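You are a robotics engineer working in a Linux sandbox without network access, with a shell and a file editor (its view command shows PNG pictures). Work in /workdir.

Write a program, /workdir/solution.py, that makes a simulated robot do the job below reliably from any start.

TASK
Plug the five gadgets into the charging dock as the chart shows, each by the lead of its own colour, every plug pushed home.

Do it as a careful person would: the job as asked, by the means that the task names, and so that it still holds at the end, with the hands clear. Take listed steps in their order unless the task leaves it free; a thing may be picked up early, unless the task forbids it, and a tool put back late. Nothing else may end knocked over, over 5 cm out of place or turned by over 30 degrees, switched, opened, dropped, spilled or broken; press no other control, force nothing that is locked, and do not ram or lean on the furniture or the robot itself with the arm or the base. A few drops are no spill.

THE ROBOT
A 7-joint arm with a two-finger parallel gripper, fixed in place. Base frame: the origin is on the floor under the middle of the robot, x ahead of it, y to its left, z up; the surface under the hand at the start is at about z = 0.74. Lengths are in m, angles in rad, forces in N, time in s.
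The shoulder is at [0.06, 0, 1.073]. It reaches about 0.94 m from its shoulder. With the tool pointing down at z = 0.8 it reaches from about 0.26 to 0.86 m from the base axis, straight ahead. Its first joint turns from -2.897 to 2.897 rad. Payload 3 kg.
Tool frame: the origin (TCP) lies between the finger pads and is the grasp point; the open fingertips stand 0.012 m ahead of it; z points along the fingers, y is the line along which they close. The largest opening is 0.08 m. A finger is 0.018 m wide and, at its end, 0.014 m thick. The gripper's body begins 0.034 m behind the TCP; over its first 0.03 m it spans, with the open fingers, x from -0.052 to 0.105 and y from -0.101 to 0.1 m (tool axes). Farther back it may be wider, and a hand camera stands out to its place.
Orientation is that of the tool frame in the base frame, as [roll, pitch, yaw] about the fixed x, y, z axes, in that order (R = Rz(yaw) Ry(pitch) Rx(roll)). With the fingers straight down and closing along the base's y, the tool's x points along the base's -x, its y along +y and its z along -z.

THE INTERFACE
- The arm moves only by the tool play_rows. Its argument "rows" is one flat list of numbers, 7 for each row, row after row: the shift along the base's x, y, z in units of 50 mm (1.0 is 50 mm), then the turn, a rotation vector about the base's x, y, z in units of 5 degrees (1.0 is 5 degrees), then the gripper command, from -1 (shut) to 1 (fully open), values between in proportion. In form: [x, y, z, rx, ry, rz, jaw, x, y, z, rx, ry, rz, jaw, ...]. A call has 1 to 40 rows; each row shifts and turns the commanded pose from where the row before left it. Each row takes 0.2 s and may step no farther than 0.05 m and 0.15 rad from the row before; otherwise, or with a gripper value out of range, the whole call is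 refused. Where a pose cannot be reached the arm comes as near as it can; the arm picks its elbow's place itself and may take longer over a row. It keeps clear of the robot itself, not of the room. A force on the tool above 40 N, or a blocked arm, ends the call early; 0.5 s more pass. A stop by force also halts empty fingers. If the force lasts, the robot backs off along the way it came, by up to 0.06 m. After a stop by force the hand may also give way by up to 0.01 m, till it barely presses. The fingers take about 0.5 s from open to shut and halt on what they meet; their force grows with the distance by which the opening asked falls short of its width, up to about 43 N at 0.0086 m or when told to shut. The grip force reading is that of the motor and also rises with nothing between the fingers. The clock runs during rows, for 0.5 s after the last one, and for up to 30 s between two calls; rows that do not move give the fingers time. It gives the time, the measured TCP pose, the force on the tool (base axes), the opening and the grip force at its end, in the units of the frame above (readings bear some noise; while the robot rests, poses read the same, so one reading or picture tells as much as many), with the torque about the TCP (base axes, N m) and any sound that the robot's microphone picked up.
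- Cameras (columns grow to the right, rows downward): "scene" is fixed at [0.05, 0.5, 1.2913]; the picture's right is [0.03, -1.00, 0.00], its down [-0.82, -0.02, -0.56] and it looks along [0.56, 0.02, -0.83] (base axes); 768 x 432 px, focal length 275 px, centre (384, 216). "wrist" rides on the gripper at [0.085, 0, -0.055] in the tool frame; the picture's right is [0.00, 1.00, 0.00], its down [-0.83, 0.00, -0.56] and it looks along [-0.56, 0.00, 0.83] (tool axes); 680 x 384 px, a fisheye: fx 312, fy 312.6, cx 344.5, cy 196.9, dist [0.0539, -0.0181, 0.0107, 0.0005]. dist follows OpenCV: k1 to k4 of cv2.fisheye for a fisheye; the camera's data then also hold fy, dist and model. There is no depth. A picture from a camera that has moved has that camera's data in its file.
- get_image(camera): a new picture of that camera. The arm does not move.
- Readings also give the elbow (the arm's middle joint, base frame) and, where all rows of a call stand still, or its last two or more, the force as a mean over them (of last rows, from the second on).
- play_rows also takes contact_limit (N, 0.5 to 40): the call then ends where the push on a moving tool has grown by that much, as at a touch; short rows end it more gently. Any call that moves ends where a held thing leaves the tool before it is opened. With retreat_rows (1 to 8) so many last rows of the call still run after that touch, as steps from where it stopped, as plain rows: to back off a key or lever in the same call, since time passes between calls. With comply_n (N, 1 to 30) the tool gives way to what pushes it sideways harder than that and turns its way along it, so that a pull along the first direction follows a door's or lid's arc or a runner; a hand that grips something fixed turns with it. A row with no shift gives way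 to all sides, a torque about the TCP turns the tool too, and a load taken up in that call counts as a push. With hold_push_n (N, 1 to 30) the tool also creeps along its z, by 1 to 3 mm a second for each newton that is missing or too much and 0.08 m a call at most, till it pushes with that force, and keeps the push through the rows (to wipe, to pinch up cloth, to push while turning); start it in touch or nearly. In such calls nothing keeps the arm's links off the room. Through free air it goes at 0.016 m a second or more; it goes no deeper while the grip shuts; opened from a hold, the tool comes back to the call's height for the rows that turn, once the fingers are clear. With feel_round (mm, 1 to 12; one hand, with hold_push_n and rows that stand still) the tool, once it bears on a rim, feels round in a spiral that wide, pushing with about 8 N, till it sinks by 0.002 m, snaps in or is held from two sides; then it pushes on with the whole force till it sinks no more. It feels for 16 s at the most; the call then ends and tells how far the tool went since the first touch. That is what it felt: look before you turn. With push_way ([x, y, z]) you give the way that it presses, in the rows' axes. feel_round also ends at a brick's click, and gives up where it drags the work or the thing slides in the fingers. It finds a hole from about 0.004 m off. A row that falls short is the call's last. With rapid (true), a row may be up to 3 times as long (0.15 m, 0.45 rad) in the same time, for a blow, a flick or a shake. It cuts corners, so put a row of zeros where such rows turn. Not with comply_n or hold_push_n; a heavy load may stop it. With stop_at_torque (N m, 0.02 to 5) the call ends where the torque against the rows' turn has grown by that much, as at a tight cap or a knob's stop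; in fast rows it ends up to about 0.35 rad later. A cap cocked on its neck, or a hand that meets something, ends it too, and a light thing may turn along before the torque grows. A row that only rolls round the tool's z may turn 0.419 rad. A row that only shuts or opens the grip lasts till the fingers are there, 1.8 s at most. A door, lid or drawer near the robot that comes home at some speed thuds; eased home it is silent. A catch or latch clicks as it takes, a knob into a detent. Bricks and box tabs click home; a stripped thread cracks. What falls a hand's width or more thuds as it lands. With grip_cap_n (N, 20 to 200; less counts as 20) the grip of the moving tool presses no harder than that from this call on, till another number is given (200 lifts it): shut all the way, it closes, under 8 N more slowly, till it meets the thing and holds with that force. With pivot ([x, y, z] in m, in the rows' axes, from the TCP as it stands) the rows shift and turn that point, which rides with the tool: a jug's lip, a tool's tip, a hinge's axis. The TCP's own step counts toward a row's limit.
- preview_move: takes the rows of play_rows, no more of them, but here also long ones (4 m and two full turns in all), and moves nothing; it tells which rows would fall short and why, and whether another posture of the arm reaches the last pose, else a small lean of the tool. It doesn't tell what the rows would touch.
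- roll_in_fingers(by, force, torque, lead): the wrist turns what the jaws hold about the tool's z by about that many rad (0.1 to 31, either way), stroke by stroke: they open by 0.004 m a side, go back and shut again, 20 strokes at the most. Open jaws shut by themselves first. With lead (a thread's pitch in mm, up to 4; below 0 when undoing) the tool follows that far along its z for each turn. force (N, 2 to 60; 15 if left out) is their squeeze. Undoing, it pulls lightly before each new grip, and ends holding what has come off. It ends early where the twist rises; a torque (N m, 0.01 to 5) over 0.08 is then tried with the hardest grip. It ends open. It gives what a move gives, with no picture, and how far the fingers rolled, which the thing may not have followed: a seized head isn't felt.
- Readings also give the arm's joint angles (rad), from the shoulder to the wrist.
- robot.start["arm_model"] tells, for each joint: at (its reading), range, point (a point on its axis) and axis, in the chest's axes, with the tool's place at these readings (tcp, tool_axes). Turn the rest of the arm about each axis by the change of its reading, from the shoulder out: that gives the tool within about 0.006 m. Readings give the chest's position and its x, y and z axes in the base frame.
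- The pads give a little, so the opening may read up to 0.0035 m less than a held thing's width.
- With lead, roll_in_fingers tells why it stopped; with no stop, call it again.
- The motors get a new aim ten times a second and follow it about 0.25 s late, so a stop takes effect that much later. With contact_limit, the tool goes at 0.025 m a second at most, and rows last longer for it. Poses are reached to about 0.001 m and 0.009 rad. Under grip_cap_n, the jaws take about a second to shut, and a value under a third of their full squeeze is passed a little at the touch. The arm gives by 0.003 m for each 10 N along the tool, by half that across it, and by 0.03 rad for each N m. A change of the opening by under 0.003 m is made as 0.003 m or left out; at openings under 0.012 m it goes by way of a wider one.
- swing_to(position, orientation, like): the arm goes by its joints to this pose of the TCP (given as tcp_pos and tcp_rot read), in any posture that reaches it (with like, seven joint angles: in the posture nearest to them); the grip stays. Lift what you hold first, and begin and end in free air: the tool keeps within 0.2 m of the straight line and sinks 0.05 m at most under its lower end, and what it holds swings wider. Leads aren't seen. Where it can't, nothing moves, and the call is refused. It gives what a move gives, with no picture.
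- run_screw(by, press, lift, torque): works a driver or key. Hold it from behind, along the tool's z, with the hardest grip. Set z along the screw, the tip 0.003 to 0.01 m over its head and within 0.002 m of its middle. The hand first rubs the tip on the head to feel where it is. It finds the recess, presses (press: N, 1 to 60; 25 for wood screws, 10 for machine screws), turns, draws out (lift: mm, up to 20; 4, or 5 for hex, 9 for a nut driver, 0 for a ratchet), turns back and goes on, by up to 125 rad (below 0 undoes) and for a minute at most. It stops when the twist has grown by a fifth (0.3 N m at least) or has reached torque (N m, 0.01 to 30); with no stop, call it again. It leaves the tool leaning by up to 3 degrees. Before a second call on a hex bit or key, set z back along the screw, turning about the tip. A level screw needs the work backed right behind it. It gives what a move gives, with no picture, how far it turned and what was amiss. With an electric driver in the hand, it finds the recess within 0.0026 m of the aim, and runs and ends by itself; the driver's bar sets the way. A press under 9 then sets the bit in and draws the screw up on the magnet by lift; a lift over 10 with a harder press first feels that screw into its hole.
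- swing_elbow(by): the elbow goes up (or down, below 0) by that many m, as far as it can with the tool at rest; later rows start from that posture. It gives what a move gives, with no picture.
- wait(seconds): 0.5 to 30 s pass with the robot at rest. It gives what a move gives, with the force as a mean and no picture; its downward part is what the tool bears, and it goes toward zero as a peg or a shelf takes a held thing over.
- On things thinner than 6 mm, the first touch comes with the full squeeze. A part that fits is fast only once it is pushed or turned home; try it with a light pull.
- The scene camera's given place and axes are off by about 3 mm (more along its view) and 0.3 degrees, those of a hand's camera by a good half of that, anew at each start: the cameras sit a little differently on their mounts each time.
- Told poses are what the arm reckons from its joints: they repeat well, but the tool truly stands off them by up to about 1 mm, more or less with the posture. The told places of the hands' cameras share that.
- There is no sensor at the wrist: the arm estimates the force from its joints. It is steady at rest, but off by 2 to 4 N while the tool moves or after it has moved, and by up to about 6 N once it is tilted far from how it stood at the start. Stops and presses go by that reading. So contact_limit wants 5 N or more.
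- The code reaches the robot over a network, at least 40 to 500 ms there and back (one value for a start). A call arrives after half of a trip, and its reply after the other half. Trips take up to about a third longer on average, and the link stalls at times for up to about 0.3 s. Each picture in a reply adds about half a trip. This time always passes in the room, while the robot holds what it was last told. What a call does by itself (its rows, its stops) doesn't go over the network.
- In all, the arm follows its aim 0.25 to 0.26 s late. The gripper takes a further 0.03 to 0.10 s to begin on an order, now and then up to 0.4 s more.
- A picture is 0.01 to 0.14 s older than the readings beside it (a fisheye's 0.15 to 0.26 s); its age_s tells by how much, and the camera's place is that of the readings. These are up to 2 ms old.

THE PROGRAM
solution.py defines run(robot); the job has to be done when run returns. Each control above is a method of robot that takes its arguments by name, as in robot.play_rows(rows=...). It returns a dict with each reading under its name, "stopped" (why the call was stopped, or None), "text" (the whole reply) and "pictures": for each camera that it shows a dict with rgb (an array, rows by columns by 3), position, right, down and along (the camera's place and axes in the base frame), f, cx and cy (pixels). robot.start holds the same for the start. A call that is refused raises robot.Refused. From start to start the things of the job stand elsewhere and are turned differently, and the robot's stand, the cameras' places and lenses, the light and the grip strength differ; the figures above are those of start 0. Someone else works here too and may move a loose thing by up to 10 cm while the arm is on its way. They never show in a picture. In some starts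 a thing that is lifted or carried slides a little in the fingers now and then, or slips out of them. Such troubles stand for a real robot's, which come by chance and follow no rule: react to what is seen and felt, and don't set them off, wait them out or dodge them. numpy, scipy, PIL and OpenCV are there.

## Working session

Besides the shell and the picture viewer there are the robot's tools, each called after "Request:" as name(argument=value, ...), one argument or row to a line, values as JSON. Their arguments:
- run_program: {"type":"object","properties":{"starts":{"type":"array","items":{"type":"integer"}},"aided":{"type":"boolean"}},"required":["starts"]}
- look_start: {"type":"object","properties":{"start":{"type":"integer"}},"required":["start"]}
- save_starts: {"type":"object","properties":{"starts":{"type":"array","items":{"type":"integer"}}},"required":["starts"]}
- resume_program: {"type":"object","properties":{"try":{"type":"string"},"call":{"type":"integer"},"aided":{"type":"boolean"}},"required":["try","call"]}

Start 0 reads:
time: 0.0
tcp_pos: [0.4023, 0.3895, 1.0245]
tcp_rot: [-3.142, 0.0, 3.142]
wrist_force: [0.0, 0.0, 0.0]
ft_torque: [0.0, 0.0, 0.0]
gripper_width: 0.0799
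grasp_force: 0.1
joint angles: [0.84, -0.033, 0.01, 2.236, 0.0, 0.939, 0.85]
elbow: [0.1068, 0.0539, 1.3921]
chest position: [0.0, -0.0, 1.0732]
chest axes: [[1.0, -0.0002, 0.0], [0.0002, 1.0, 0.0], [0.0, 0.0, 1.0]]
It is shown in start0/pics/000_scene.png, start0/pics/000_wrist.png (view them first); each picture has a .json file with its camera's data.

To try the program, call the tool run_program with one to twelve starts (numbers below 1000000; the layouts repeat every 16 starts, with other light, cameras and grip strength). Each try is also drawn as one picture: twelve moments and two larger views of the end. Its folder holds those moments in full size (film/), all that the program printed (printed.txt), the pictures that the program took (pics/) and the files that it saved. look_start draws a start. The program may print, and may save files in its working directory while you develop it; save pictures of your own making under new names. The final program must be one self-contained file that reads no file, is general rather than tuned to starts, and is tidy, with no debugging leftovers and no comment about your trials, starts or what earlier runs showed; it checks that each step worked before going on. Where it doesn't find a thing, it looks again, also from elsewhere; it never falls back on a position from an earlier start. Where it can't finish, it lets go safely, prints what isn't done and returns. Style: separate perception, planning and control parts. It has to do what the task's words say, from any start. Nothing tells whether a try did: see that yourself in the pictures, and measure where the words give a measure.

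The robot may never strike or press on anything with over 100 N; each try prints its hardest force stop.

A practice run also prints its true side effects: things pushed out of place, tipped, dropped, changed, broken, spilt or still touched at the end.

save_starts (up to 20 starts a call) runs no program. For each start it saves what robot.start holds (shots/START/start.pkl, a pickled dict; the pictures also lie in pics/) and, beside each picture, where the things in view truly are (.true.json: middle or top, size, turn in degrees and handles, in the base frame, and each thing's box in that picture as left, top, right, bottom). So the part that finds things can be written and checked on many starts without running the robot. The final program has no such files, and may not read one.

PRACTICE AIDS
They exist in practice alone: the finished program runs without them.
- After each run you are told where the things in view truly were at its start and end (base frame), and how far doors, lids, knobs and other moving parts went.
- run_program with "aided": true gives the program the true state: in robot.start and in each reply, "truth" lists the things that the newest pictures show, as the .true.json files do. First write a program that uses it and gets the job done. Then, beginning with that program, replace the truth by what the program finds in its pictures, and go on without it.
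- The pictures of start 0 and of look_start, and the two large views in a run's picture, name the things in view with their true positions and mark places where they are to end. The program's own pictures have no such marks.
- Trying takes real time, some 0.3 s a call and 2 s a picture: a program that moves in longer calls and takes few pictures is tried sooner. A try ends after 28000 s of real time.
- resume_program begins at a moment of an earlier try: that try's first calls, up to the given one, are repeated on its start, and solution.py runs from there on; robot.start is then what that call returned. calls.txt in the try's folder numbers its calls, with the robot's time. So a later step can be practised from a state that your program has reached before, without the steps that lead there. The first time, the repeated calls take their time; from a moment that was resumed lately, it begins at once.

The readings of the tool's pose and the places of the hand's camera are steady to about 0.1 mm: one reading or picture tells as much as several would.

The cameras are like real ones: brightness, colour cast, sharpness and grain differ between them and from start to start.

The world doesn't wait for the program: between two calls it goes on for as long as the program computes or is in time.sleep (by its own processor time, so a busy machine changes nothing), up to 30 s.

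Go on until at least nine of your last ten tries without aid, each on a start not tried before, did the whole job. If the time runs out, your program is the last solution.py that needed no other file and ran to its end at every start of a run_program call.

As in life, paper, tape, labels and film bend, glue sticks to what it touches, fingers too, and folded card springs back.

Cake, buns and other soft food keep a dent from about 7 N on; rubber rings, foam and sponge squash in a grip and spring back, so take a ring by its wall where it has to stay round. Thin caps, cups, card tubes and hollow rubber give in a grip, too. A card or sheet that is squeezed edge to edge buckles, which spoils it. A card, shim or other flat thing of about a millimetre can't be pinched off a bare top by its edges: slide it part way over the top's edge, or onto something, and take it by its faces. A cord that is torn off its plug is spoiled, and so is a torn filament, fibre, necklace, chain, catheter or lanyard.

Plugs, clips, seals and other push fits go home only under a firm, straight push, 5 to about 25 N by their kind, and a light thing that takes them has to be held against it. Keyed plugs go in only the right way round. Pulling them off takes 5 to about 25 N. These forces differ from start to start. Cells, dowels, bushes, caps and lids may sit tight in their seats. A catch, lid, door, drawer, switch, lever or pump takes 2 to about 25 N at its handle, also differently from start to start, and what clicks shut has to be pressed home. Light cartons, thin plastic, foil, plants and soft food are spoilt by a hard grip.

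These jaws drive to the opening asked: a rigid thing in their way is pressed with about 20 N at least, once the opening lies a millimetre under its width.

```bash
cd /workdir && ls -laR . | head -50 && cat start0/pics/*.json && nproc && free -g && python3 -c "import cv2, numpy, scipy; print(cv2.__version__, numpy.__version__, scipy.__version__)"; pip list 2>/dev/null
```

```text
.:
total 16
drwxr-xr-x  4 agent agent 4096 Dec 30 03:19 .
drwxr-xr-x 22 root  root  4096 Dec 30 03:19 ..
drwxr-xr-x  2 agent agent 4096 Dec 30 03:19 pics
drwxr-xr-x  3 agent agent 4096 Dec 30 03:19 start0

./pics:
total 8
drwxr-xr-x 2 agent agent 4096 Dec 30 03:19 .
drwxr-xr-x 4 agent agent 4096 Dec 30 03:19 ..

./start0:
total 12
drwxr-xr-x 3 agent agent 4096 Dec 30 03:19 .
drwxr-xr-x 4 agent agent 4096 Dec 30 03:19 ..
drwxr-xr-x 2 agent agent 4096 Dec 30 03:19 pics

./start0/pics:
total 836
drwxr-xr-x 2 agent agent   4096 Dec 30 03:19 .
drwxr-xr-x 3 agent agent   4096 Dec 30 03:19 ..
-rw-r--r-- 1 agent agent    193 Jan  1  1970 000_scene.json
-rw-r--r-- 1 agent agent 409488 Jan  1  1970 000_scene.png
-rw-r--r-- 1 agent agent    270 Jan  1  1970 000_wrist.json
-rw-r--r-- 1 agent agent 429928 Jan  1  1970 000_wrist.png
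{"position": [0.05, 0.5, 1.2913], "right": [0.0295, -0.9996, 0.0], "down": [-0.8248, -0.0244, -0.5649], "along": [0.5646, 0.0167, -0.8252], "f": 274.9, "cx": 384.0, "cy": 216.0, "age_s": 0.026}{"position": [0.3165, 0.3895, 1.0792], "right": [0.0006, 1.0, -0.0013], "down": [0.8274, 0.0003, 0.5616], "along": [0.5616, -0.0014, -0.8274], "f": 312.0, "cx": 344.5, "cy": 196.9, "fy": 312.6, "dist": [0.0539, -0.0181, 0.0107, 0.0005], "model": "fisheye", "age_s": 0.2}2
               total        used        free      shared  buff/cache   available
Mem:               3           0           3           0           0           3
Swap:              0           0           0
4.12.0 2.3.5 1.16.1
```

View /workdir/start0/pics/000_scene.png

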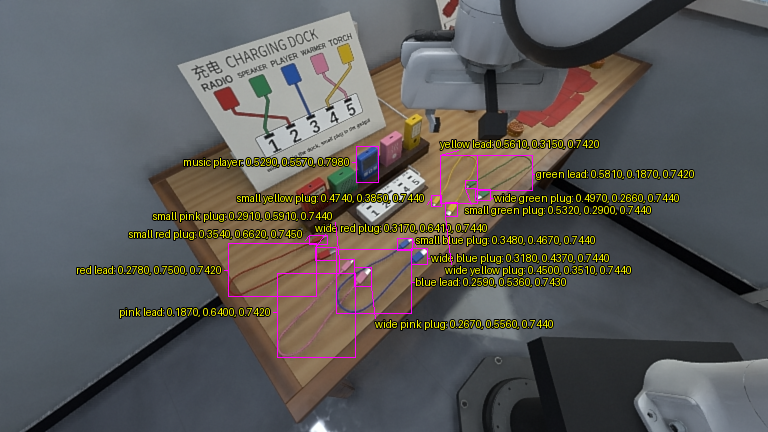

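View /workdir/start0/pics/000_wrist.png

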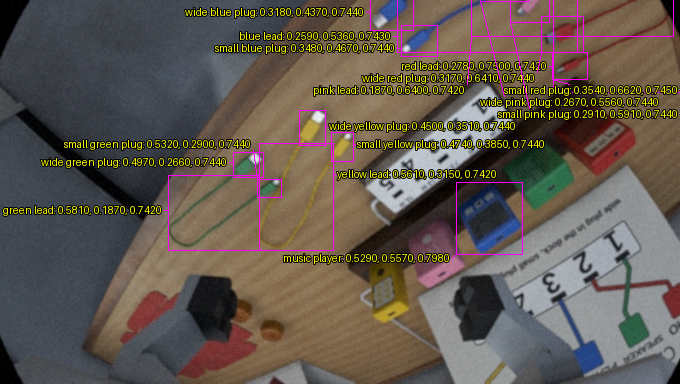

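Request:
save_starts(
  starts=[0,1,2,3,4,5,6,7,8,9,10,11,12,13,14,15],
)

```text
shots/0: start.pkl, pics/000_scene.true.json, pics/000_wrist.true.json
shots/1: start.pkl, pics/000_scene.true.json, pics/000_wrist.true.json
shots/2: start.pkl, pics/000_scene.true.json, pics/000_wrist.true.json
shots/3: start.pkl, pics/000_scene.true.json, pics/000_wrist.true.json
shots/4: start.pkl, pics/000_scene.true.json, pics/000_wrist.true.json
shots/5: start.pkl, pics/000_scene.true.json, pics/000_wrist.true.json
shots/6: start.pkl, pics/000_scene.true.json, pics/000_wrist.true.json
shots/7: start.pkl, pics/000_scene.true.json, pics/000_wrist.true.json
shots/8: start.pkl, pics/000_scene.true.json, pics/000_wrist.true.json
shots/9: start.pkl, pics/000_scene.true.json, pics/000_wrist.true.json
shots/10: start.pkl, pics/000_scene.true.json, pics/000_wrist.true.json
shots/11: start.pkl, pics/000_scene.true.json, pics/000_wrist.true.json
shots/12: start.pkl, pics/000_scene.true.json, pics/000_wrist.true.json
shots/13: start.pkl, pics/000_scene.true.json, pics/000_wrist.true.json
shots/14: start.pkl, pics/000_scene.true.json, pics/000_wrist.true.json
shots/15: start.pkl, pics/000_scene.true.json, pics/000_wrist.true.json
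```

```bash
cd /workdir && ls -R shots/0 && cat shots/0/pics/000_scene.true.json && echo && cat shots/0/pics/000_wrist.true.json && python3 -c "
import pickle
s=pickle.load(open('shots/0/start.pkl','rb'))
for k,v in s.items():
    if k=='pictures':
        for c,p in v.items(): print(c,{a:(b if a!='rgb' else b.shape) for a,b in p.items()})
    else: print(k,v)
"
```

```text
shots/0:
pics
start.pkl

shots/0/pics:
000_scene.json
000_scene.png
000_scene.true.json
000_wrist.json
000_wrist.png
000_wrist.true.json
{"time_s": 0.0, "things": [{"name": "red lead", "centre": [0.278, 0.75, 0.742], "corners": [[0.223, 0.809, 0.742], [0.307, 0.658, 0.744], [0.344, 0.678, 0.745], [0.252, 0.828, 0.742]], "top_z": 0.745, "box": [228, 243, 316, 296]}, {"name": "wide red plug", "centre": [0.317, 0.641, 0.744], "size": [0.009, 0.016, 0.046], "yaw": 37.0, "tilt": 90, "foot_top_z": [0.74, 0.749], "box": [315, 247, 336, 260]}, {"name": "small red plug", "centre": [0.354, 0.662, 0.745], "size": [0.01, 0.01, 0.042], "yaw": -69.0, "tilt": 90, "foot_top_z": [0.74, 0.75], "box": [309, 235, 327, 244]}, {"name": "green lead", "centre": [0.581, 0.187, 0.742], "corners": [[0.509, 0.25, 0.744], [0.614, 0.112, 0.742], [0.641, 0.131, 0.742], [0.542, 0.276, 0.744]], "top_z": 0.745, "box": [477, 155, 532, 190]}, {"name": "wide green plug", "centre": [0.497, 0.266, 0.744], "size": [0.009, 0.016, 0.046], "yaw": -110.0, "tilt": 90, "foot_top_z": [0.74, 0.749], "box": [475, 189, 490, 200]}, {"name": "small green plug", "centre": [0.532, 0.29, 0.744], "size": [0.008, 0.012, 0.039], "yaw": 124.0, "tilt": 90, "foot_top_z": [0.74, 0.748], "box": [465, 180, 477, 188]}, {"name": "blue lead", "centre": [0.259, 0.536, 0.743], "corners": [[0.196, 0.571, 0.744], [0.304, 0.452, 0.744], [0.336, 0.479, 0.744], [0.233, 0.603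, 0.745]], "top_z": 0.746, "box": [336, 249, 411, 313]}, {"name": "wide blue plug", "centre": [0.318, 0.437, 0.744], "size": [0.009, 0.016, 0.046], "yaw": 20.0, "tilt": 90, "foot_top_z": [0.74, 0.749], "box": [411, 248, 427, 264]}, {"name": "small blue plug", "centre": [0.348, 0.467, 0.744], "size": [0.008, 0.012, 0.039], "yaw": -56.0, "tilt": 90, "foot_top_z": [0.74, 0.748], "box": [397, 238, 412, 250]}, {"name": "pink lead", "centre": [0.187, 0.64, 0.742], "corners": [[0.136, 0.7, 0.742], [0.118, 0.673, 0.742], [0.25, 0.568, 0.744], [0.277, 0.601, 0.744]], "top_z": 0.745, "box": [277, 273, 355, 357]}, {"name": "wide pink plug", "centre": [0.267, 0.556, 0.744], "size": [0.009, 0.016, 0.046], "yaw": -26.0, "tilt": 90, "foot_top_z": [0.74, 0.749], "box": [354, 267, 371, 286]}, {"name": "small pink plug", "centre": [0.291, 0.591, 0.744], "size": [0.008, 0.012, 0.039], "yaw": -36.0, "tilt": 90, "foot_top_z": [0.74, 0.748], "box": [339, 259, 354, 273]}, {"name": "yellow lead", "centre": [0.561, 0.315, 0.742], "corners": [[0.488, 0.376, 0.744], [0.467, 0.34, 0.744], [0.622, 0.264, 0.742], [0.637, 0.294, 0.742]], "top_z": 0.745, "box": [440, 155, 477, 203]}, {"name": "wide yellow plug", "centre": [0.45, 0.351, 0.744], "size": [0.009, 0.016, 0.046], "yaw": 142.0, "tilt": 90, "foot_top_z": [0.74, 0.749], "box": [445, 202, 457, 216]}, {"name": "small yellow plug", "centre": [0.474, 0.385, 0.744], "size": [0.008, 0.012, 0.039], "yaw": 143.0, "tilt": 90, "foot_top_z": [0.74, 0.748], "box": [431, 195, 441, 206]}, {"name": "music player", "centre": [0.529, 0.557, 0.798], "size": [0.056, 0.018, 0.1], "yaw": -45.0, "tilt": 0, "foot_top_z": [0.748, 0.848], "box": [356, 146, 378, 182]}]}
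{"time_s": 0.0, "things": [{"name": "red lead", "centre": [0.278, 0.75, 0.742], "corners": [[0.223, 0.809, 0.742], [0.307, 0.658, 0.744], [0.344, 0.678, 0.745], [0.252, 0.828, 0.742]], "top_z": 0.745, "box": [553, -54, 692, 92]}, {"name": "wide red plug", "centre": [0.317, 0.641, 0.744], "size": [0.009, 0.016, 0.046], "yaw": 37.0, "tilt": 90, "foot_top_z": [0.74, 0.749], "box": [541, 16, 583, 52]}, {"name": "small red plug", "centre": [0.354, 0.662, 0.745], "size": [0.01, 0.01, 0.042], "yaw": -69.0, "tilt": 90, "foot_top_z": [0.74, 0.75], "box": [552, 52, 587, 79]}, {"name": "green lead", "centre": [0.581, 0.187, 0.742], "corners": [[0.509, 0.25, 0.744], [0.614, 0.112, 0.742], [0.641, 0.131, 0.742], [0.542, 0.276, 0.744]], "top_z": 0.745, "box": [168, 175, 259, 250]}, {"name": "wide green plug", "centre": [0.497, 0.266, 0.744], "size": [0.009, 0.016, 0.046], "yaw": -110.0, "tilt": 90, "foot_top_z": [0.74, 0.749], "box": [233, 152, 263, 177]}, {"name": "small green plug", "centre": [0.532, 0.29, 0.744], "size": [0.008, 0.012, 0.039], "yaw": 124.0, "tilt": 90, "foot_top_z": [0.74, 0.748], "box": [257, 179, 281, 197]}, {"name": "blue lead", "centre": [0.259, 0.536, 0.743], "corners": [[0.196, 0.571, 0.744], [0.304, 0.452, 0.744], [0.336, 0.479, 0.744], [0.233, 0.603, 0.745]], "top_z": 0.746, "box": [397, -108, 577, 52]}, {"name": "wide blue plug", "centre": [0.318, 0.437, 0.744], "size": [0.009, 0.016, 0.046], "yaw": 20.0, "tilt": 90, "foot_top_z": [0.74, 0.749], "box": [370, -8, 413, 30]}, {"name": "small blue plug", "centre": [0.348, 0.467, 0.744], "size": [0.008, 0.012, 0.039], "yaw": -56.0, "tilt": 90, "foot_top_z": [0.74, 0.748], "box": [401, 25, 437, 56]}, {"name": "pink lead", "centre": [0.187, 0.64, 0.742], "corners": [[0.136, 0.7, 0.742], [0.118, 0.673, 0.742], [0.25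, 0.568, 0.744], [0.277, 0.601, 0.744]], "top_z": 0.745, "box": [471, -166, 673, 36]}, {"name": "wide pink plug", "centre": [0.267, 0.556, 0.744], "size": [0.009, 0.016, 0.046], "yaw": -26.0, "tilt": 90, "foot_top_z": [0.74, 0.749], "box": [480, -48, 528, 1]}, {"name": "small pink plug", "centre": [0.291, 0.591, 0.744], "size": [0.008, 0.012, 0.039], "yaw": -36.0, "tilt": 90, "foot_top_z": [0.74, 0.748], "box": [510, -18, 549, 22]}, {"name": "yellow lead", "centre": [0.561, 0.315, 0.742], "corners": [[0.488, 0.376, 0.744], [0.467, 0.34, 0.744], [0.622, 0.264, 0.742], [0.637, 0.294, 0.742]], "top_z": 0.745, "box": [259, 143, 333, 250]}, {"name": "wide yellow plug", "centre": [0.45, 0.351, 0.744], "size": [0.009, 0.016, 0.046], "yaw": 142.0, "tilt": 90, "foot_top_z": [0.74, 0.749], "box": [299, 110, 325, 145]}, {"name": "small yellow plug", "centre": [0.474, 0.385, 0.744], "size": [0.008, 0.012, 0.039], "yaw": 143.0, "tilt": 90, "foot_top_z": [0.74, 0.748], "box": [331, 132, 353, 161]}, {"name": "music player", "centre": [0.529, 0.557, 0.798], "size": [0.056, 0.018, 0.1], "yaw": -45.0, "tilt": 0, "foot_top_z": [0.748, 0.848], "box": [456, 182, 522, 254]}]}stopped None
text time: 0.0
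tcp_pos: [0.4023, 0.3895, 1.0245]
tcp_rot: [-3.142, 0.0, 3.142]
wrist_force: [0.0, 0.0, 0.0]
ft_torque: [0.0, 0.0, 0.0]
gripper_width: 0.0799
grasp_force: 0.1
joint angles: [0.84, -0.033, 0.01, 2.236, 0.0, 0.939, 0.85]
elbow: [0.1068, 0.0539, 1.3921]
chest position: [0.0, -0.0, 1.0732]
chest axes: [[1.0, -0.0002, 0.0], [0.0002, 1.0, 0.0], [0.0, 0.0, 1.0]]
time 0.0
tcp_pos [0.4023, 0.3895, 1.0245]
tcp_rot [-3.142, 0.0, 3.142]
wrist_force [0.0, 0.0, 0.0]
ft_torque [0.0, 0.0, 0.0]
gripper_width 0.0799
grasp_force 0.1
joint angles [0.84, -0.033, 0.01, 2.236, 0.0, 0.939, 0.85]
elbow [0.1068, 0.0539, 1.3921]
chest position [0.0, -0.0, 1.0732]
chest axes [[1.0, -0.0002, 0.0], [0.0002, 1.0, 0.0], [0.0, 0.0, 1.0]]
scene {'position': array([0.05  , 0.5   , 1.2913]), 'right': array([ 0.0295, -0.9996,  0.    ]), 'down': array([-0.8248, -0.0244, -0.5649]), 'along': array([ 0.5646,  0.0167, -0.8252]), 'f': 274.9, 'cx': 384.0, 'cy': 216.0, 'age_s': 0.026, 'rgb': (432, 768, 3)}
wrist {'position': array([0.3165, 0.3895, 1.0792]), 'right': array([ 6.0e-04,  1.0e+00, -1.3e-03]), 'down': array([8.274e-01, 3.000e-04, 5.616e-01]), 'along': array([ 0.5616, -0.0014, -0.8274]), 'f': 312.0, 'cx': 344.5, 'cy': 196.9, 'fy': 312.6, 'dist': array([ 0.0539, -0.0181,  0.0107,  0.0005]), 'model': 'fisheye', 'age_s': 0.2, 'rgb': (384, 680, 3)}
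arm_model {'at': [0.83881, -0.03368, 0.011, 2.23612, 0.00035, 0.93934, 0.8498], 'range': [[-2.86234, 2.86234], [-1.72788, 1.72788], [-2.86234, 2.86234], [0.10472, 3.03687], [-2.86234, 2.86234], [-0.57596, 3.12414], [-3.64774, 2.07694]], 'point': [[0.06, 0.0, 0.0], [0.06, 0.0, 0.0], [0.0529, -0.0079, 0.3158], [0.1073, 0.054, 0.3186], [0.3441, 0.3234, 0.1585], [0.3441, 0.3234, 0.1585], [0.4022, 0.3895, 0.0515]], 'axis': [[0.0, 0.0, 1.0], [-0.7438, 0.6684, 0.0], [-0.0226, -0.0251, 0.9994], [-0.7512, 0.6601, -0.0004], [0.533, 0.6062, -0.5904], [-0.751, 0.6603, 0.0], [0.0, 0.0, -1.0]], 'slides': [False, False, False, False, False, False, False], 'tcp': [0.4022, 0.3895, -0.0485], 'tool_axes': [[-1.0, 0.0001, 0.0], [0.0001, 1.0, 0.0], [0.0, 0.0, -1.0]]}
```

```bash
cd /workdir && mkdir -p dev && python3 -c "
from PIL import Image
for g in range(4):
    W=Image.new('RGB',(768*2,432*2))
    for i in range(4):
        W.paste(Image.open(f'shots/{g*4+i}/pics/000_scene.png'),((i%2)*768,(i//2)*432))
    W.save(f'dev/sc{g}.png')
    W=Image.new('RGB',(680*2,384*2))
    for i in range(4):
        W.paste(Image.open(f'shots/{g*4+i}/pics/000_wrist.png'),((i%2)*680,(i//2)*384))
    W.save(f'dev/wr{g}.png')
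"
```

```text
(no output)
```

View /workdir/dev/sc0.png

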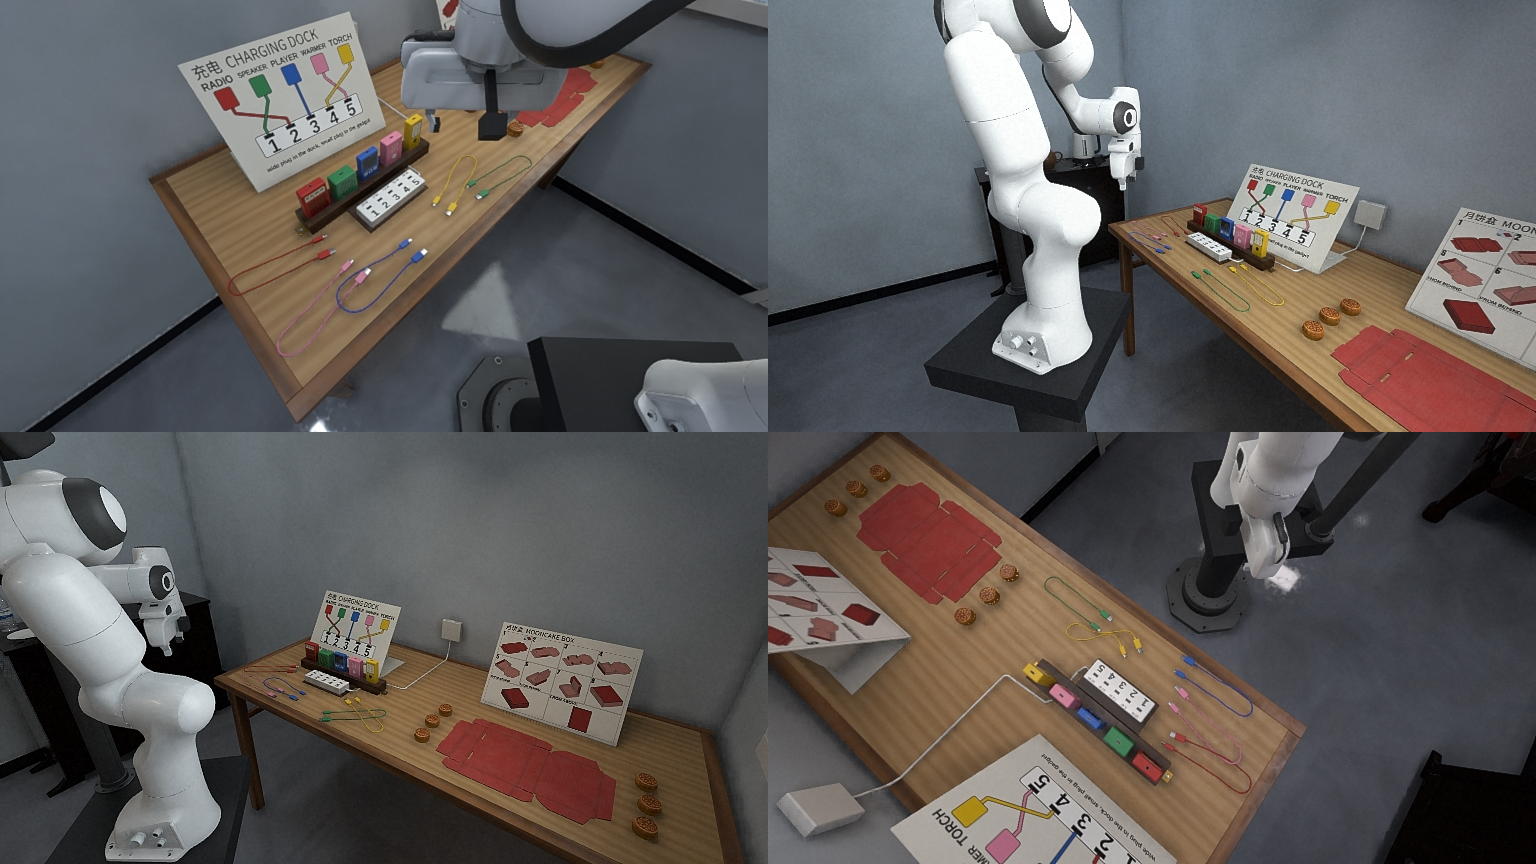

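View /workdir/dev/sc1.png

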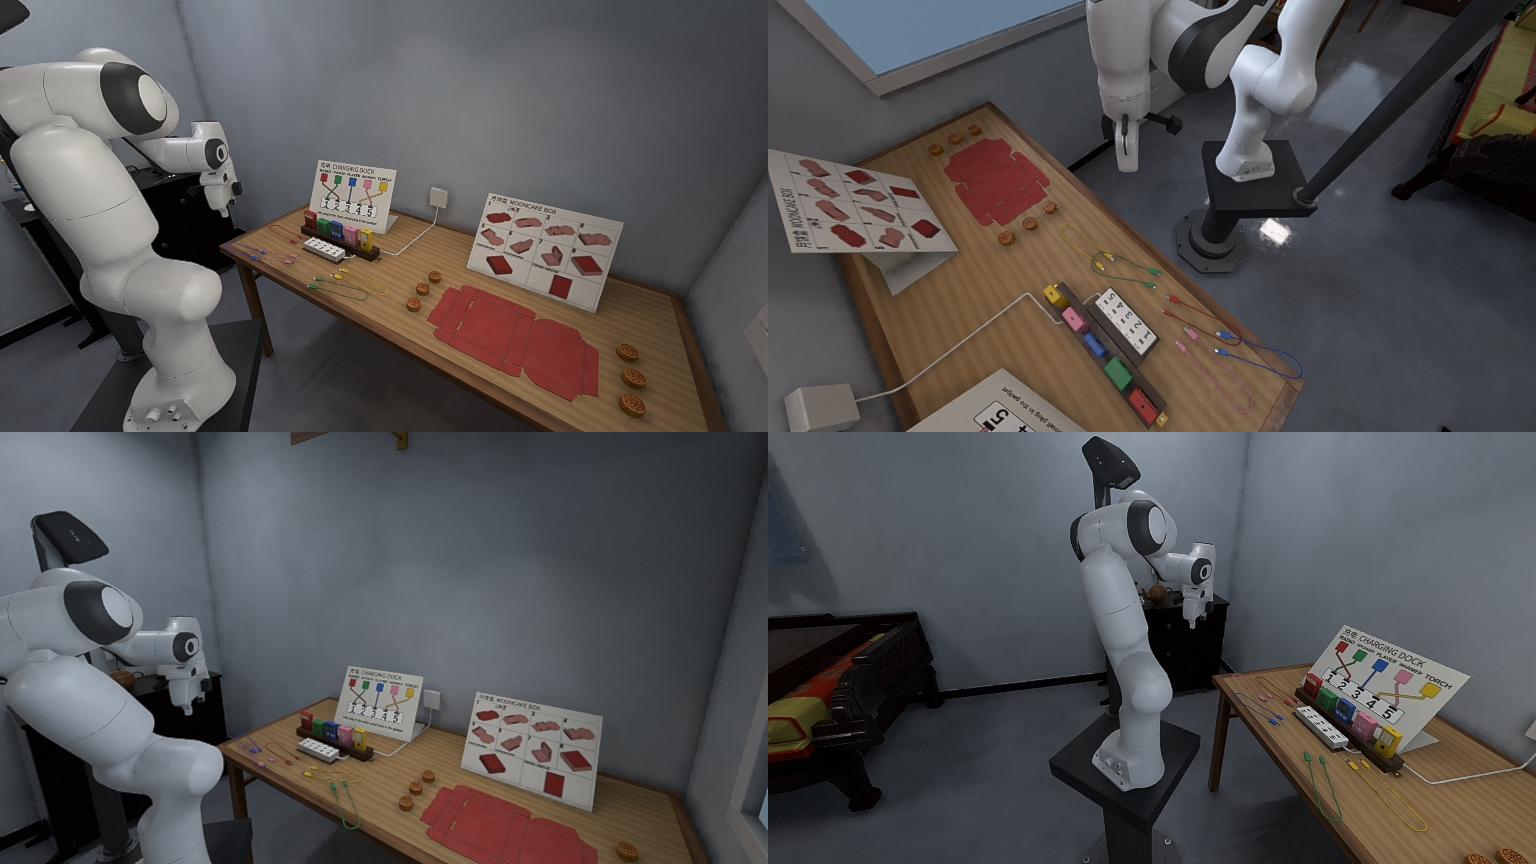

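View /workdir/dev/sc2.png

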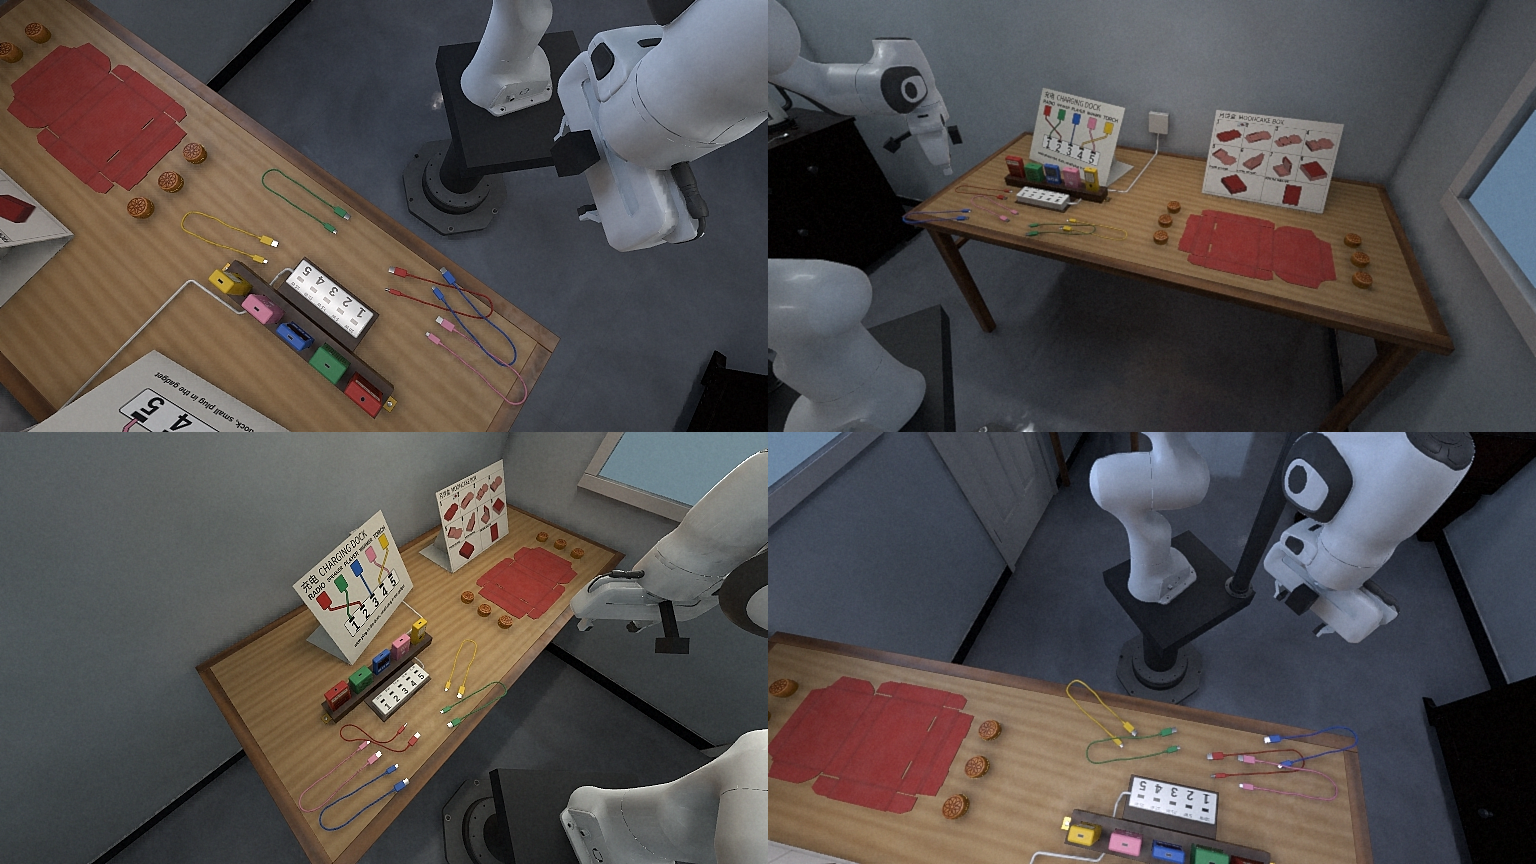

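View /workdir/dev/sc3.png

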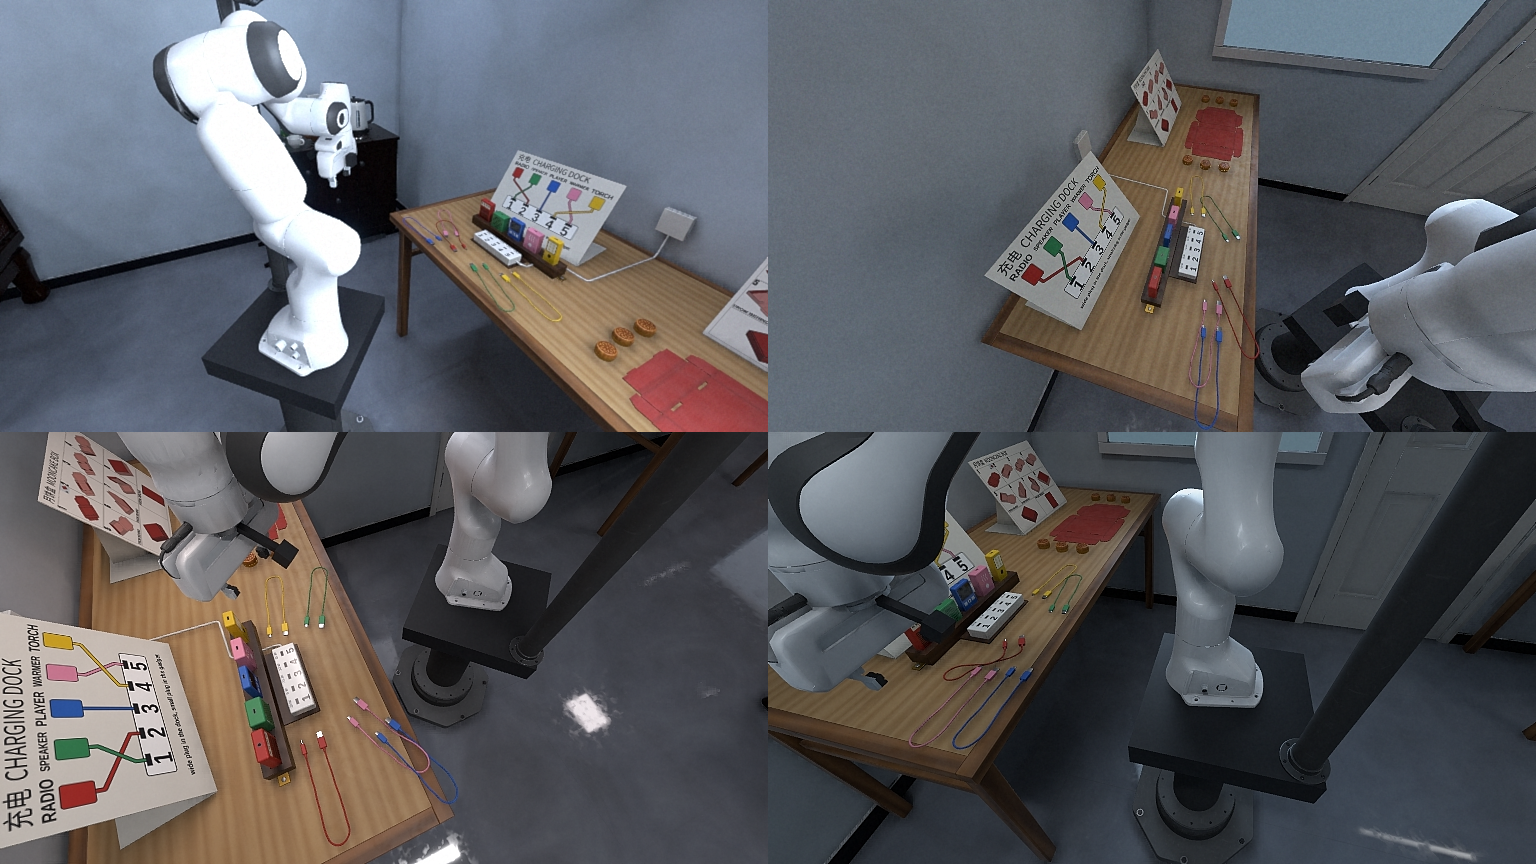

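View /workdir/dev/wr0.png

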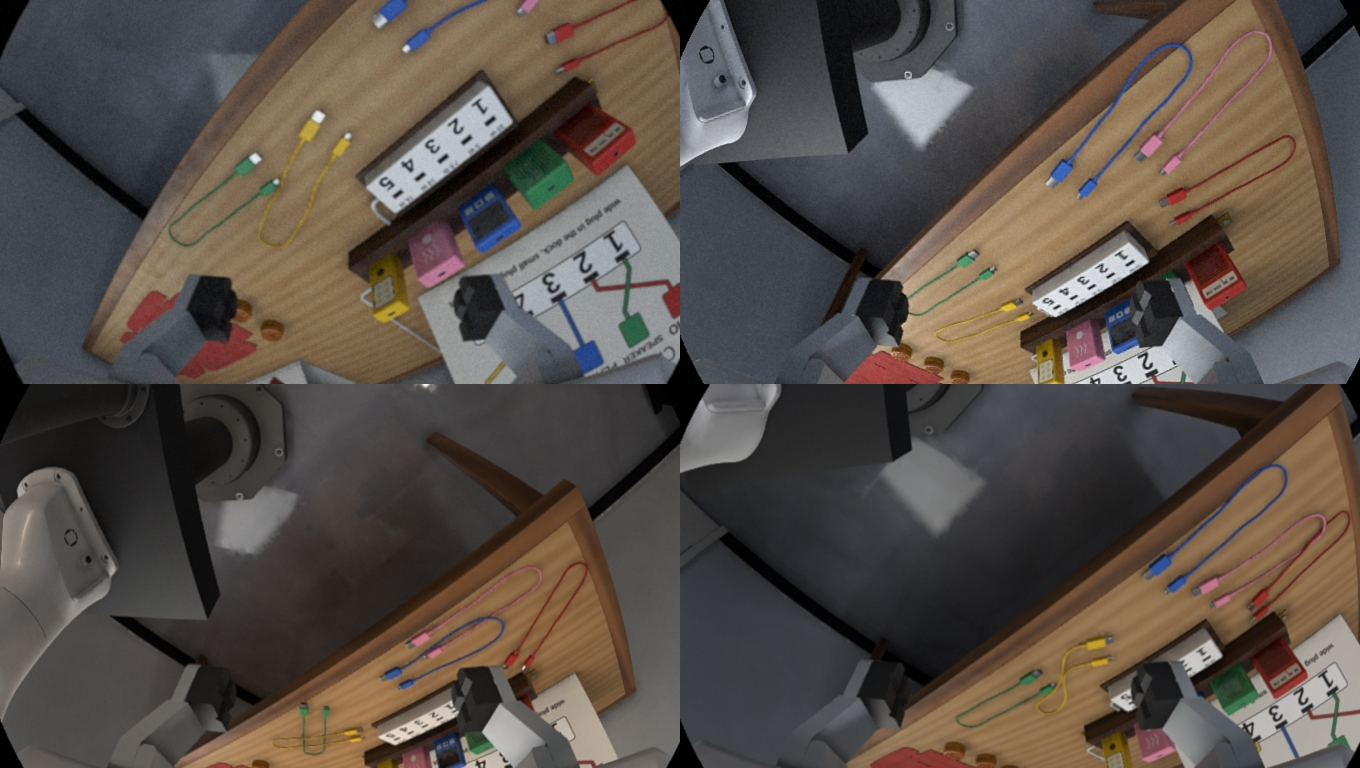

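View /workdir/dev/wr2.png

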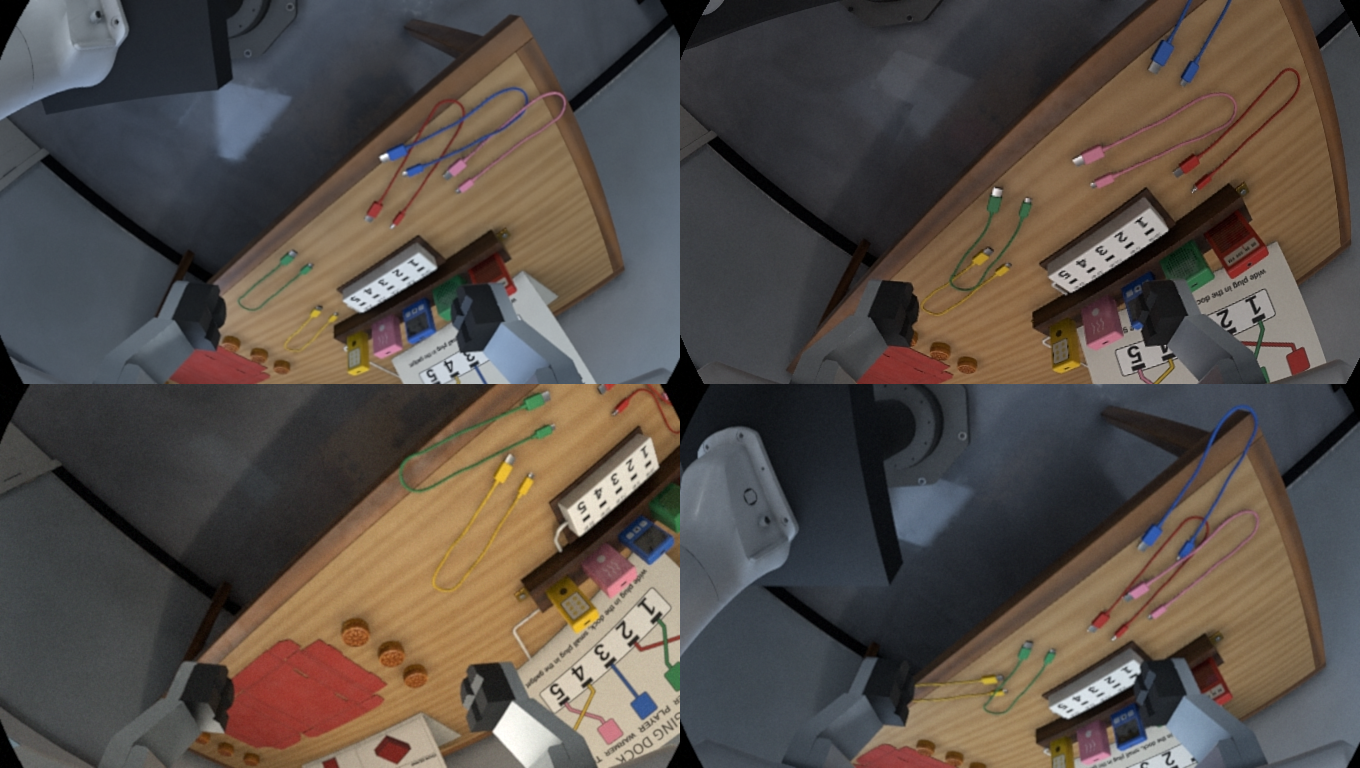

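```bash
cd /workdir && python3 -c "
import pickle,json,numpy as np
np.set_printoptions(precision=3,suppress=True,linewidth=200)
for i in range(16):
    s=pickle.load(open(f'shots/{i}/start.pkl','rb'))
    th={}
    for c in ['scene','wrist']:
        for t in json.load(open(f'shots/{i}/pics/000_{c}.true.json'))['things']: th[t['name']]=t
    w=s['pictures']['wrist']
    print(i,s['tcp_pos'],s['tcp_rot'],s['joint angles'], s['chest position'])
    print('   wrist',w['position']-s['tcp_pos'],w['along'],w['f'],w['cx'],w['cy'],w['rgb'].shape, 'scene',s['pictures']['scene']['position'],s['pictures']['scene']['f'])
    print('   ',[ (n,t['centre'],t.get('yaw')) for n,t in th.items() if 'plug' not in n and 'lead' not in n])
    if i<3: print('   ',{n:t['size'] for n,t in th.items() if 'plug' in n})
"
```

```text
0 [0.4023, 0.3895, 1.0245] [-3.142, 0.0, 3.142] [0.84, -0.033, 0.01, 2.236, 0.0, 0.939, 0.85] [0.0, -0.0, 1.0732]
   wrist [-0.086  0.     0.055] [ 0.562 -0.001 -0.827] 312.0 344.5 196.9 (384, 680, 3) scene [0.05  0.5   1.291] 274.9
    [('music player', [0.529, 0.557, 0.798], -45.0)]
    {'wide red plug': [0.009, 0.016, 0.046], 'small red plug': [0.01, 0.01, 0.042], 'wide green plug': [0.009, 0.016, 0.046], 'small green plug': [0.008, 0.012, 0.039], 'wide blue plug': [0.009, 0.016, 0.046], 'small blue plug': [0.008, 0.012, 0.039], 'wide pink plug': [0.009, 0.016, 0.046], 'small pink plug': [0.008, 0.012, 0.039], 'wide yellow plug': [0.009, 0.016, 0.046], 'small yellow plug': [0.008, 0.012, 0.039]}
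1 [0.0941, 0.4353, 1.0123] [3.141, 0.0, 3.14] [1.241, -0.265, 0.248, 2.515, 0.084, 0.885, 1.431] [-0.0, -0.0002, 1.073]
   wrist [-0.086  0.     0.055] [ 0.562  0.    -0.827] 312.0 344.5 196.9 (384, 680, 3) scene [ 0.4   -0.5    1.291] 310.9
    [('pocket radio', [0.313, 0.703, 0.8], -45.0)]
    {'wide red plug': [0.009, 0.016, 0.046], 'small red plug': [0.01, 0.01, 0.042], 'wide green plug': [0.009, 0.016, 0.046], 'small green plug': [0.008, 0.012, 0.039], 'wide blue plug': [0.009, 0.016, 0.046], 'small blue plug': [0.008, 0.012, 0.039], 'wide pink plug': [0.009, 0.016, 0.046], 'small pink plug': [0.008, 0.012, 0.039], 'wide yellow plug': [0.009, 0.016, 0.046], 'small yellow plug': [0.008, 0.012, 0.039]}
2 [-0.0425, 0.4198, 1.0144] [-3.142, 0.0, 3.14] [1.159, -0.34, 0.641, 2.52, 0.255, 0.913, 1.614] [-0.0, -0.0001, 1.073]
   wrist [-0.085  0.     0.055] [ 0.561 -0.003 -0.828] 312.0 344.5 196.9 (384, 680, 3) scene [ 0.4   -0.65   1.451] 357.0
    []
    {'wide red plug': [0.009, 0.016, 0.046], 'small red plug': [0.01, 0.01, 0.042], 'wide green plug': [0.009, 0.016, 0.046], 'small green plug': [0.008, 0.012, 0.039], 'wide blue plug': [0.009, 0.016, 0.046], 'small blue plug': [0.008, 0.012, 0.039], 'wide pink plug': [0.009, 0.016, 0.046], 'small pink plug': [0.008, 0.012, 0.039], 'wide yellow plug': [0.009, 0.016, 0.046], 'small yellow plug': [0.008, 0.012, 0.039]}
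3 [0.1855, 0.3488, 0.9938] [3.14, 0.003, 3.136] [1.204, -0.44, 0.023, 2.737, 0.009, 0.841, 1.223] [-0.0, -0.0001, 1.0731]
   wrist [-0.085  0.001  0.054] [ 0.565 -0.002 -0.825] 312.0 344.5 196.9 (384, 680, 3) scene [0.4   0.65  1.451] 276.2
    []
4 [0.0616, 0.485, 1.0081] [-3.14, 0.0, -3.141] [1.154, -0.117, 0.408, 2.367, 0.059, 0.883, 1.522] [-0.0001, 0.0, 1.073]
   wrist [-0.084  0.     0.054] [ 0.561 -0.    -0.827] 312.0 344.5 196.9 (384, 680, 3) scene [ 0.4   -0.5    1.451] 293.1
    [('pocket radio', [0.313, 0.703, 0.8], -45.0)]
5 [0.4382, 0.2487, 1.0606] [-3.142, 0.0, -3.142] [0.56, -0.272, 0.021, 2.398, 0.007, 1.016, 0.578] [0.0001, -0.0001, 1.0729]
   wrist [-0.086  0.001  0.054] [ 0.562 -0.001 -0.827] 312.0 344.5 196.9 (384, 680, 3) scene [0.4   0.65  1.451] 237.5
    [('pocket torch', [0.639, 0.517, 0.804], -45.0)]
6 [-0.0127, 0.3783, 1.0577] [3.141, 0.0, -3.141] [1.206, -0.559, 0.52, 2.587, 0.304, 1.073, 1.51] [-0.0002, 0.0, 1.073]
   wrist [-0.085  0.001  0.054] [ 0.561  0.    -0.828] 312.0 344.5 196.9 (384, 680, 3) scene [ 0.4   -0.65   1.451] 304.6
    []
7 [0.0165, 0.4704, 1.0481] [3.141, -0.002, -3.138] [0.878, -0.272, 0.754, 2.349, 0.22, 1.004, 1.489] [-0.0001, 0.0002, 1.0731]
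   wrist [-0.085  0.     0.055] [ 0.562  0.001 -0.827] 312.0 344.5 196.9 (384, 680, 3) scene [ 0.4   -0.5    1.451] 284.6
    []
8 [0.1506, 0.38, 1.0818] [-3.14, 0.0, 3.141] [1.312, -0.492, 0.023, 2.536, 0.012, 1.098, 1.326] [-0.0, 0.0001, 1.073]
   wrist [-0.085  0.001  0.055] [ 0.562 -0.001 -0.827] 312.0 344.5 196.9 (384, 680, 3) scene [0.4   0.5   1.451] 330.9
    []
9 [0.2815, 0.4161, 1.0251] [-3.141, 0.0, 3.142] [1.073, -0.169, 0.007, 2.389, 0.002, 0.922, 1.08] [0.0, -0.0, 1.0731]
   wrist [-0.085 -0.     0.054] [ 0.562  0.    -0.827] 312.0 344.5 196.9 (384, 680, 3) scene [ 0.4   -0.5    1.451] 331.3
    [('pocket speaker', [0.509, 0.648, 0.79], -45.0)]
10 [0.3704, 0.0773, 1.0685] [-3.141, 0.0, 3.142] [0.878, -0.867, -0.565, 2.719, -0.447, 1.237, 0.644] [0.0001, -0.0, 1.073]
   wrist [-0.085 -0.     0.055] [ 0.563 -0.002 -0.827] 312.0 344.5 196.9 (384, 680, 3) scene [0.05  0.5   1.451] 255.6
    [('mooncake', [0.639, 0.094, 0.753], -45.0)]
11 [0.0073, 0.4076, 1.0279] [-3.14, -0.004, 3.136] [1.058, -0.442, 0.623, 2.56, 0.311, 0.972, 1.461] [-0.0, 0.0001, 1.0732]
   wrist [-0.085  0.001  0.055] [ 0.559 -0.004 -0.829] 312.0 344.5 196.9 (384, 680, 3) scene [0.4   0.5   1.451] 283.4
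    []
12 [-0.0484, 0.3962, 1.0295] [-3.141, 0.0, 3.142] [1.281, -0.422, 0.541, 2.562, 0.26, 0.963, 1.634] [0.0001, -0.0001, 1.073]
   wrist [-0.086 -0.     0.055] [ 0.563 -0.001 -0.826] 312.0 344.5 196.9 (384, 680, 3) scene [ 0.4   -0.5    1.451] 332.7
    []
13 [0.126, 0.4016, 1.0912] [3.141, 0.0, 3.14] [1.37, -0.447, 0.035, 2.473, 0.017, 1.114, 1.395] [0.0, 0.0, 1.073]
   wrist [-0.084  0.     0.055] [ 0.561 -0.001 -0.828] 312.0 344.5 196.9 (384, 680, 3) scene [0.22  0.65  1.451] 231.6
    [('pocket radio', [0.419, 0.526, 0.8], -45.0)]
14 [0.3861, 0.4052, 1.07] [-3.142, 0.0, -3.141] [0.883, -0.079, 0.01, 2.164, 0.002, 1.056, 0.892] [0.0, 0.0, 1.073]
   wrist [-0.085 -0.001  0.055] [ 0.561  0.    -0.828] 312.0 344.5 196.9 (384, 680, 3) scene [0.05  0.65  1.451] 302.3
    [('hand warmer', [0.478, 0.467, 0.797], -45.0)]
15 [0.4478, 0.2867, 0.9927] [-3.141, 0.0, -3.14] [0.635, -0.091, 0.0, 2.393, 0.0, 0.84, 0.635] [0.0001, -0.0, 1.0729]
   wrist [-0.085 -0.001  0.055] [ 0.562 -0.    -0.827] 312.0 344.5 196.9 (384, 680, 3) scene [0.05  0.5   1.291] 309.8
    [('pocket radio', [0.718, 0.076, 0.8], -90.0)]
```

```bash
cd /workdir && cat > dev/geo.py <<'EOF'
import numpy as np, cv2, json, pickle
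from scipy.spatial.transform import Rotation as Rot
np.set_printoptions(precision=4,suppress=True,linewidth=200)
class Cam:
    def __init__(s,p):
        s.rgb=p.get('rgb'); s.pos=np.array(p['position'],float)
        R=np.array([p['right'],p['down'],p['along']],float)
        u,_,vt=np.linalg.svd(R); s.R=u@vt
        s.f=np.array([p['f'],p.get('fy',p['f'])]); s.c=np.array([p['cx'],p['cy']])
        s.k=np.array(p['dist']) if p.get('model')=='fisheye' else None
    def project(s,P):
        q=(np.asarray(P,float)-s.pos)@s.R.T
        if s.k is None: return q[...,:2]/q[...,2:]*s.f+s.c
        r=np.hypot(q[...,0],q[...,1]); t=np.arctan2(r,q[...,2]); t2=t*t
        d=t*(1+t2*(s.k[0]+t2*(s.k[1]+t2*(s.k[2]+t2*s.k[3]))))
        return q[...,:2]*(d/np.maximum(r,1e-12))[...,None]*s.f+s.c
    def ray(s,px):
        m=(np.asarray(px,float)-s.c)/s.f
        if s.k is None:
            q=np.concatenate([m,np.ones(m.shape[:-1]+(1,))],-1)
        else:
            d=np.hypot(m[...,0],m[...,1]); t=d.copy()
            for _ in range(12):
                t2=t*t; t=d/(1+t2*(s.k[0]+t2*(s.k[1]+t2*(s.k[2]+t2*s.k[3]))))
            q=np.concatenate([m*(np.sin(t)/np.maximum(d,1e-12))[...,None],np.cos(t)[...,None]],-1)
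        q=q@s.R; return q/np.linalg.norm(q,axis=-1,keepdims=True)
    def onz(s,px,z):
        d=s.ray(px); return s.pos+d*((z-s.pos[2])/d[...,2])[...,None]
    def warp(s,o,ex,ey,w,h,res):
        g=np.stack(np.meshgrid((np.arange(w)-(w-1)/2)*res,(np.arange(h)-(h-1)/2)*res),-1)
        P=np.asarray(o)+g[...,:1]*np.asarray(ex)+g[...,1:]*np.asarray(ey)
        m=s.project(P).astype(np.float32)
        return cv2.remap(s.rgb,m[...,0],m[...,1],cv2.INTER_CUBIC)
def load(path):
    p=json.load(open(path[:-4]+'.json')); p['rgb']=cv2.imread(path)[...,::-1].copy(); return Cam(p)
def save(path,im): cv2.imwrite(path,np.ascontiguousarray(im[...,::-1]) if im.ndim==3 else im)
def tri(cams,pxs):
    A=np.zeros((3,3));b=np.zeros(3)
    for c,p in zip(cams,pxs):
        d=c.ray(p);M=np.eye(3)-np.outer(d,d);A+=M;b+=M@c.pos
    return np.linalg.solve(A,b)
EOF
cd dev && python3 -c "
from geo import *
w=load('../shots/0/pics/000_wrist.png'); s=load('../shots/0/pics/000_scene.png')
print(tri([w,s],[(488,119),(371,208)]), tri([w,s],[(397,192),(411,175)]))
print(w.onz([440,148],0.77))
save('a.png',cv2.resize(s.rgb[90:270,270:470],None,fx=6,fy=6,interpolation=cv2.INTER_CUBIC))
"
```

```text
[0.4192 0.5405 0.7824] [0.5002 0.4471 0.8042]
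[0.4605 0.4956 0.77  ]
```

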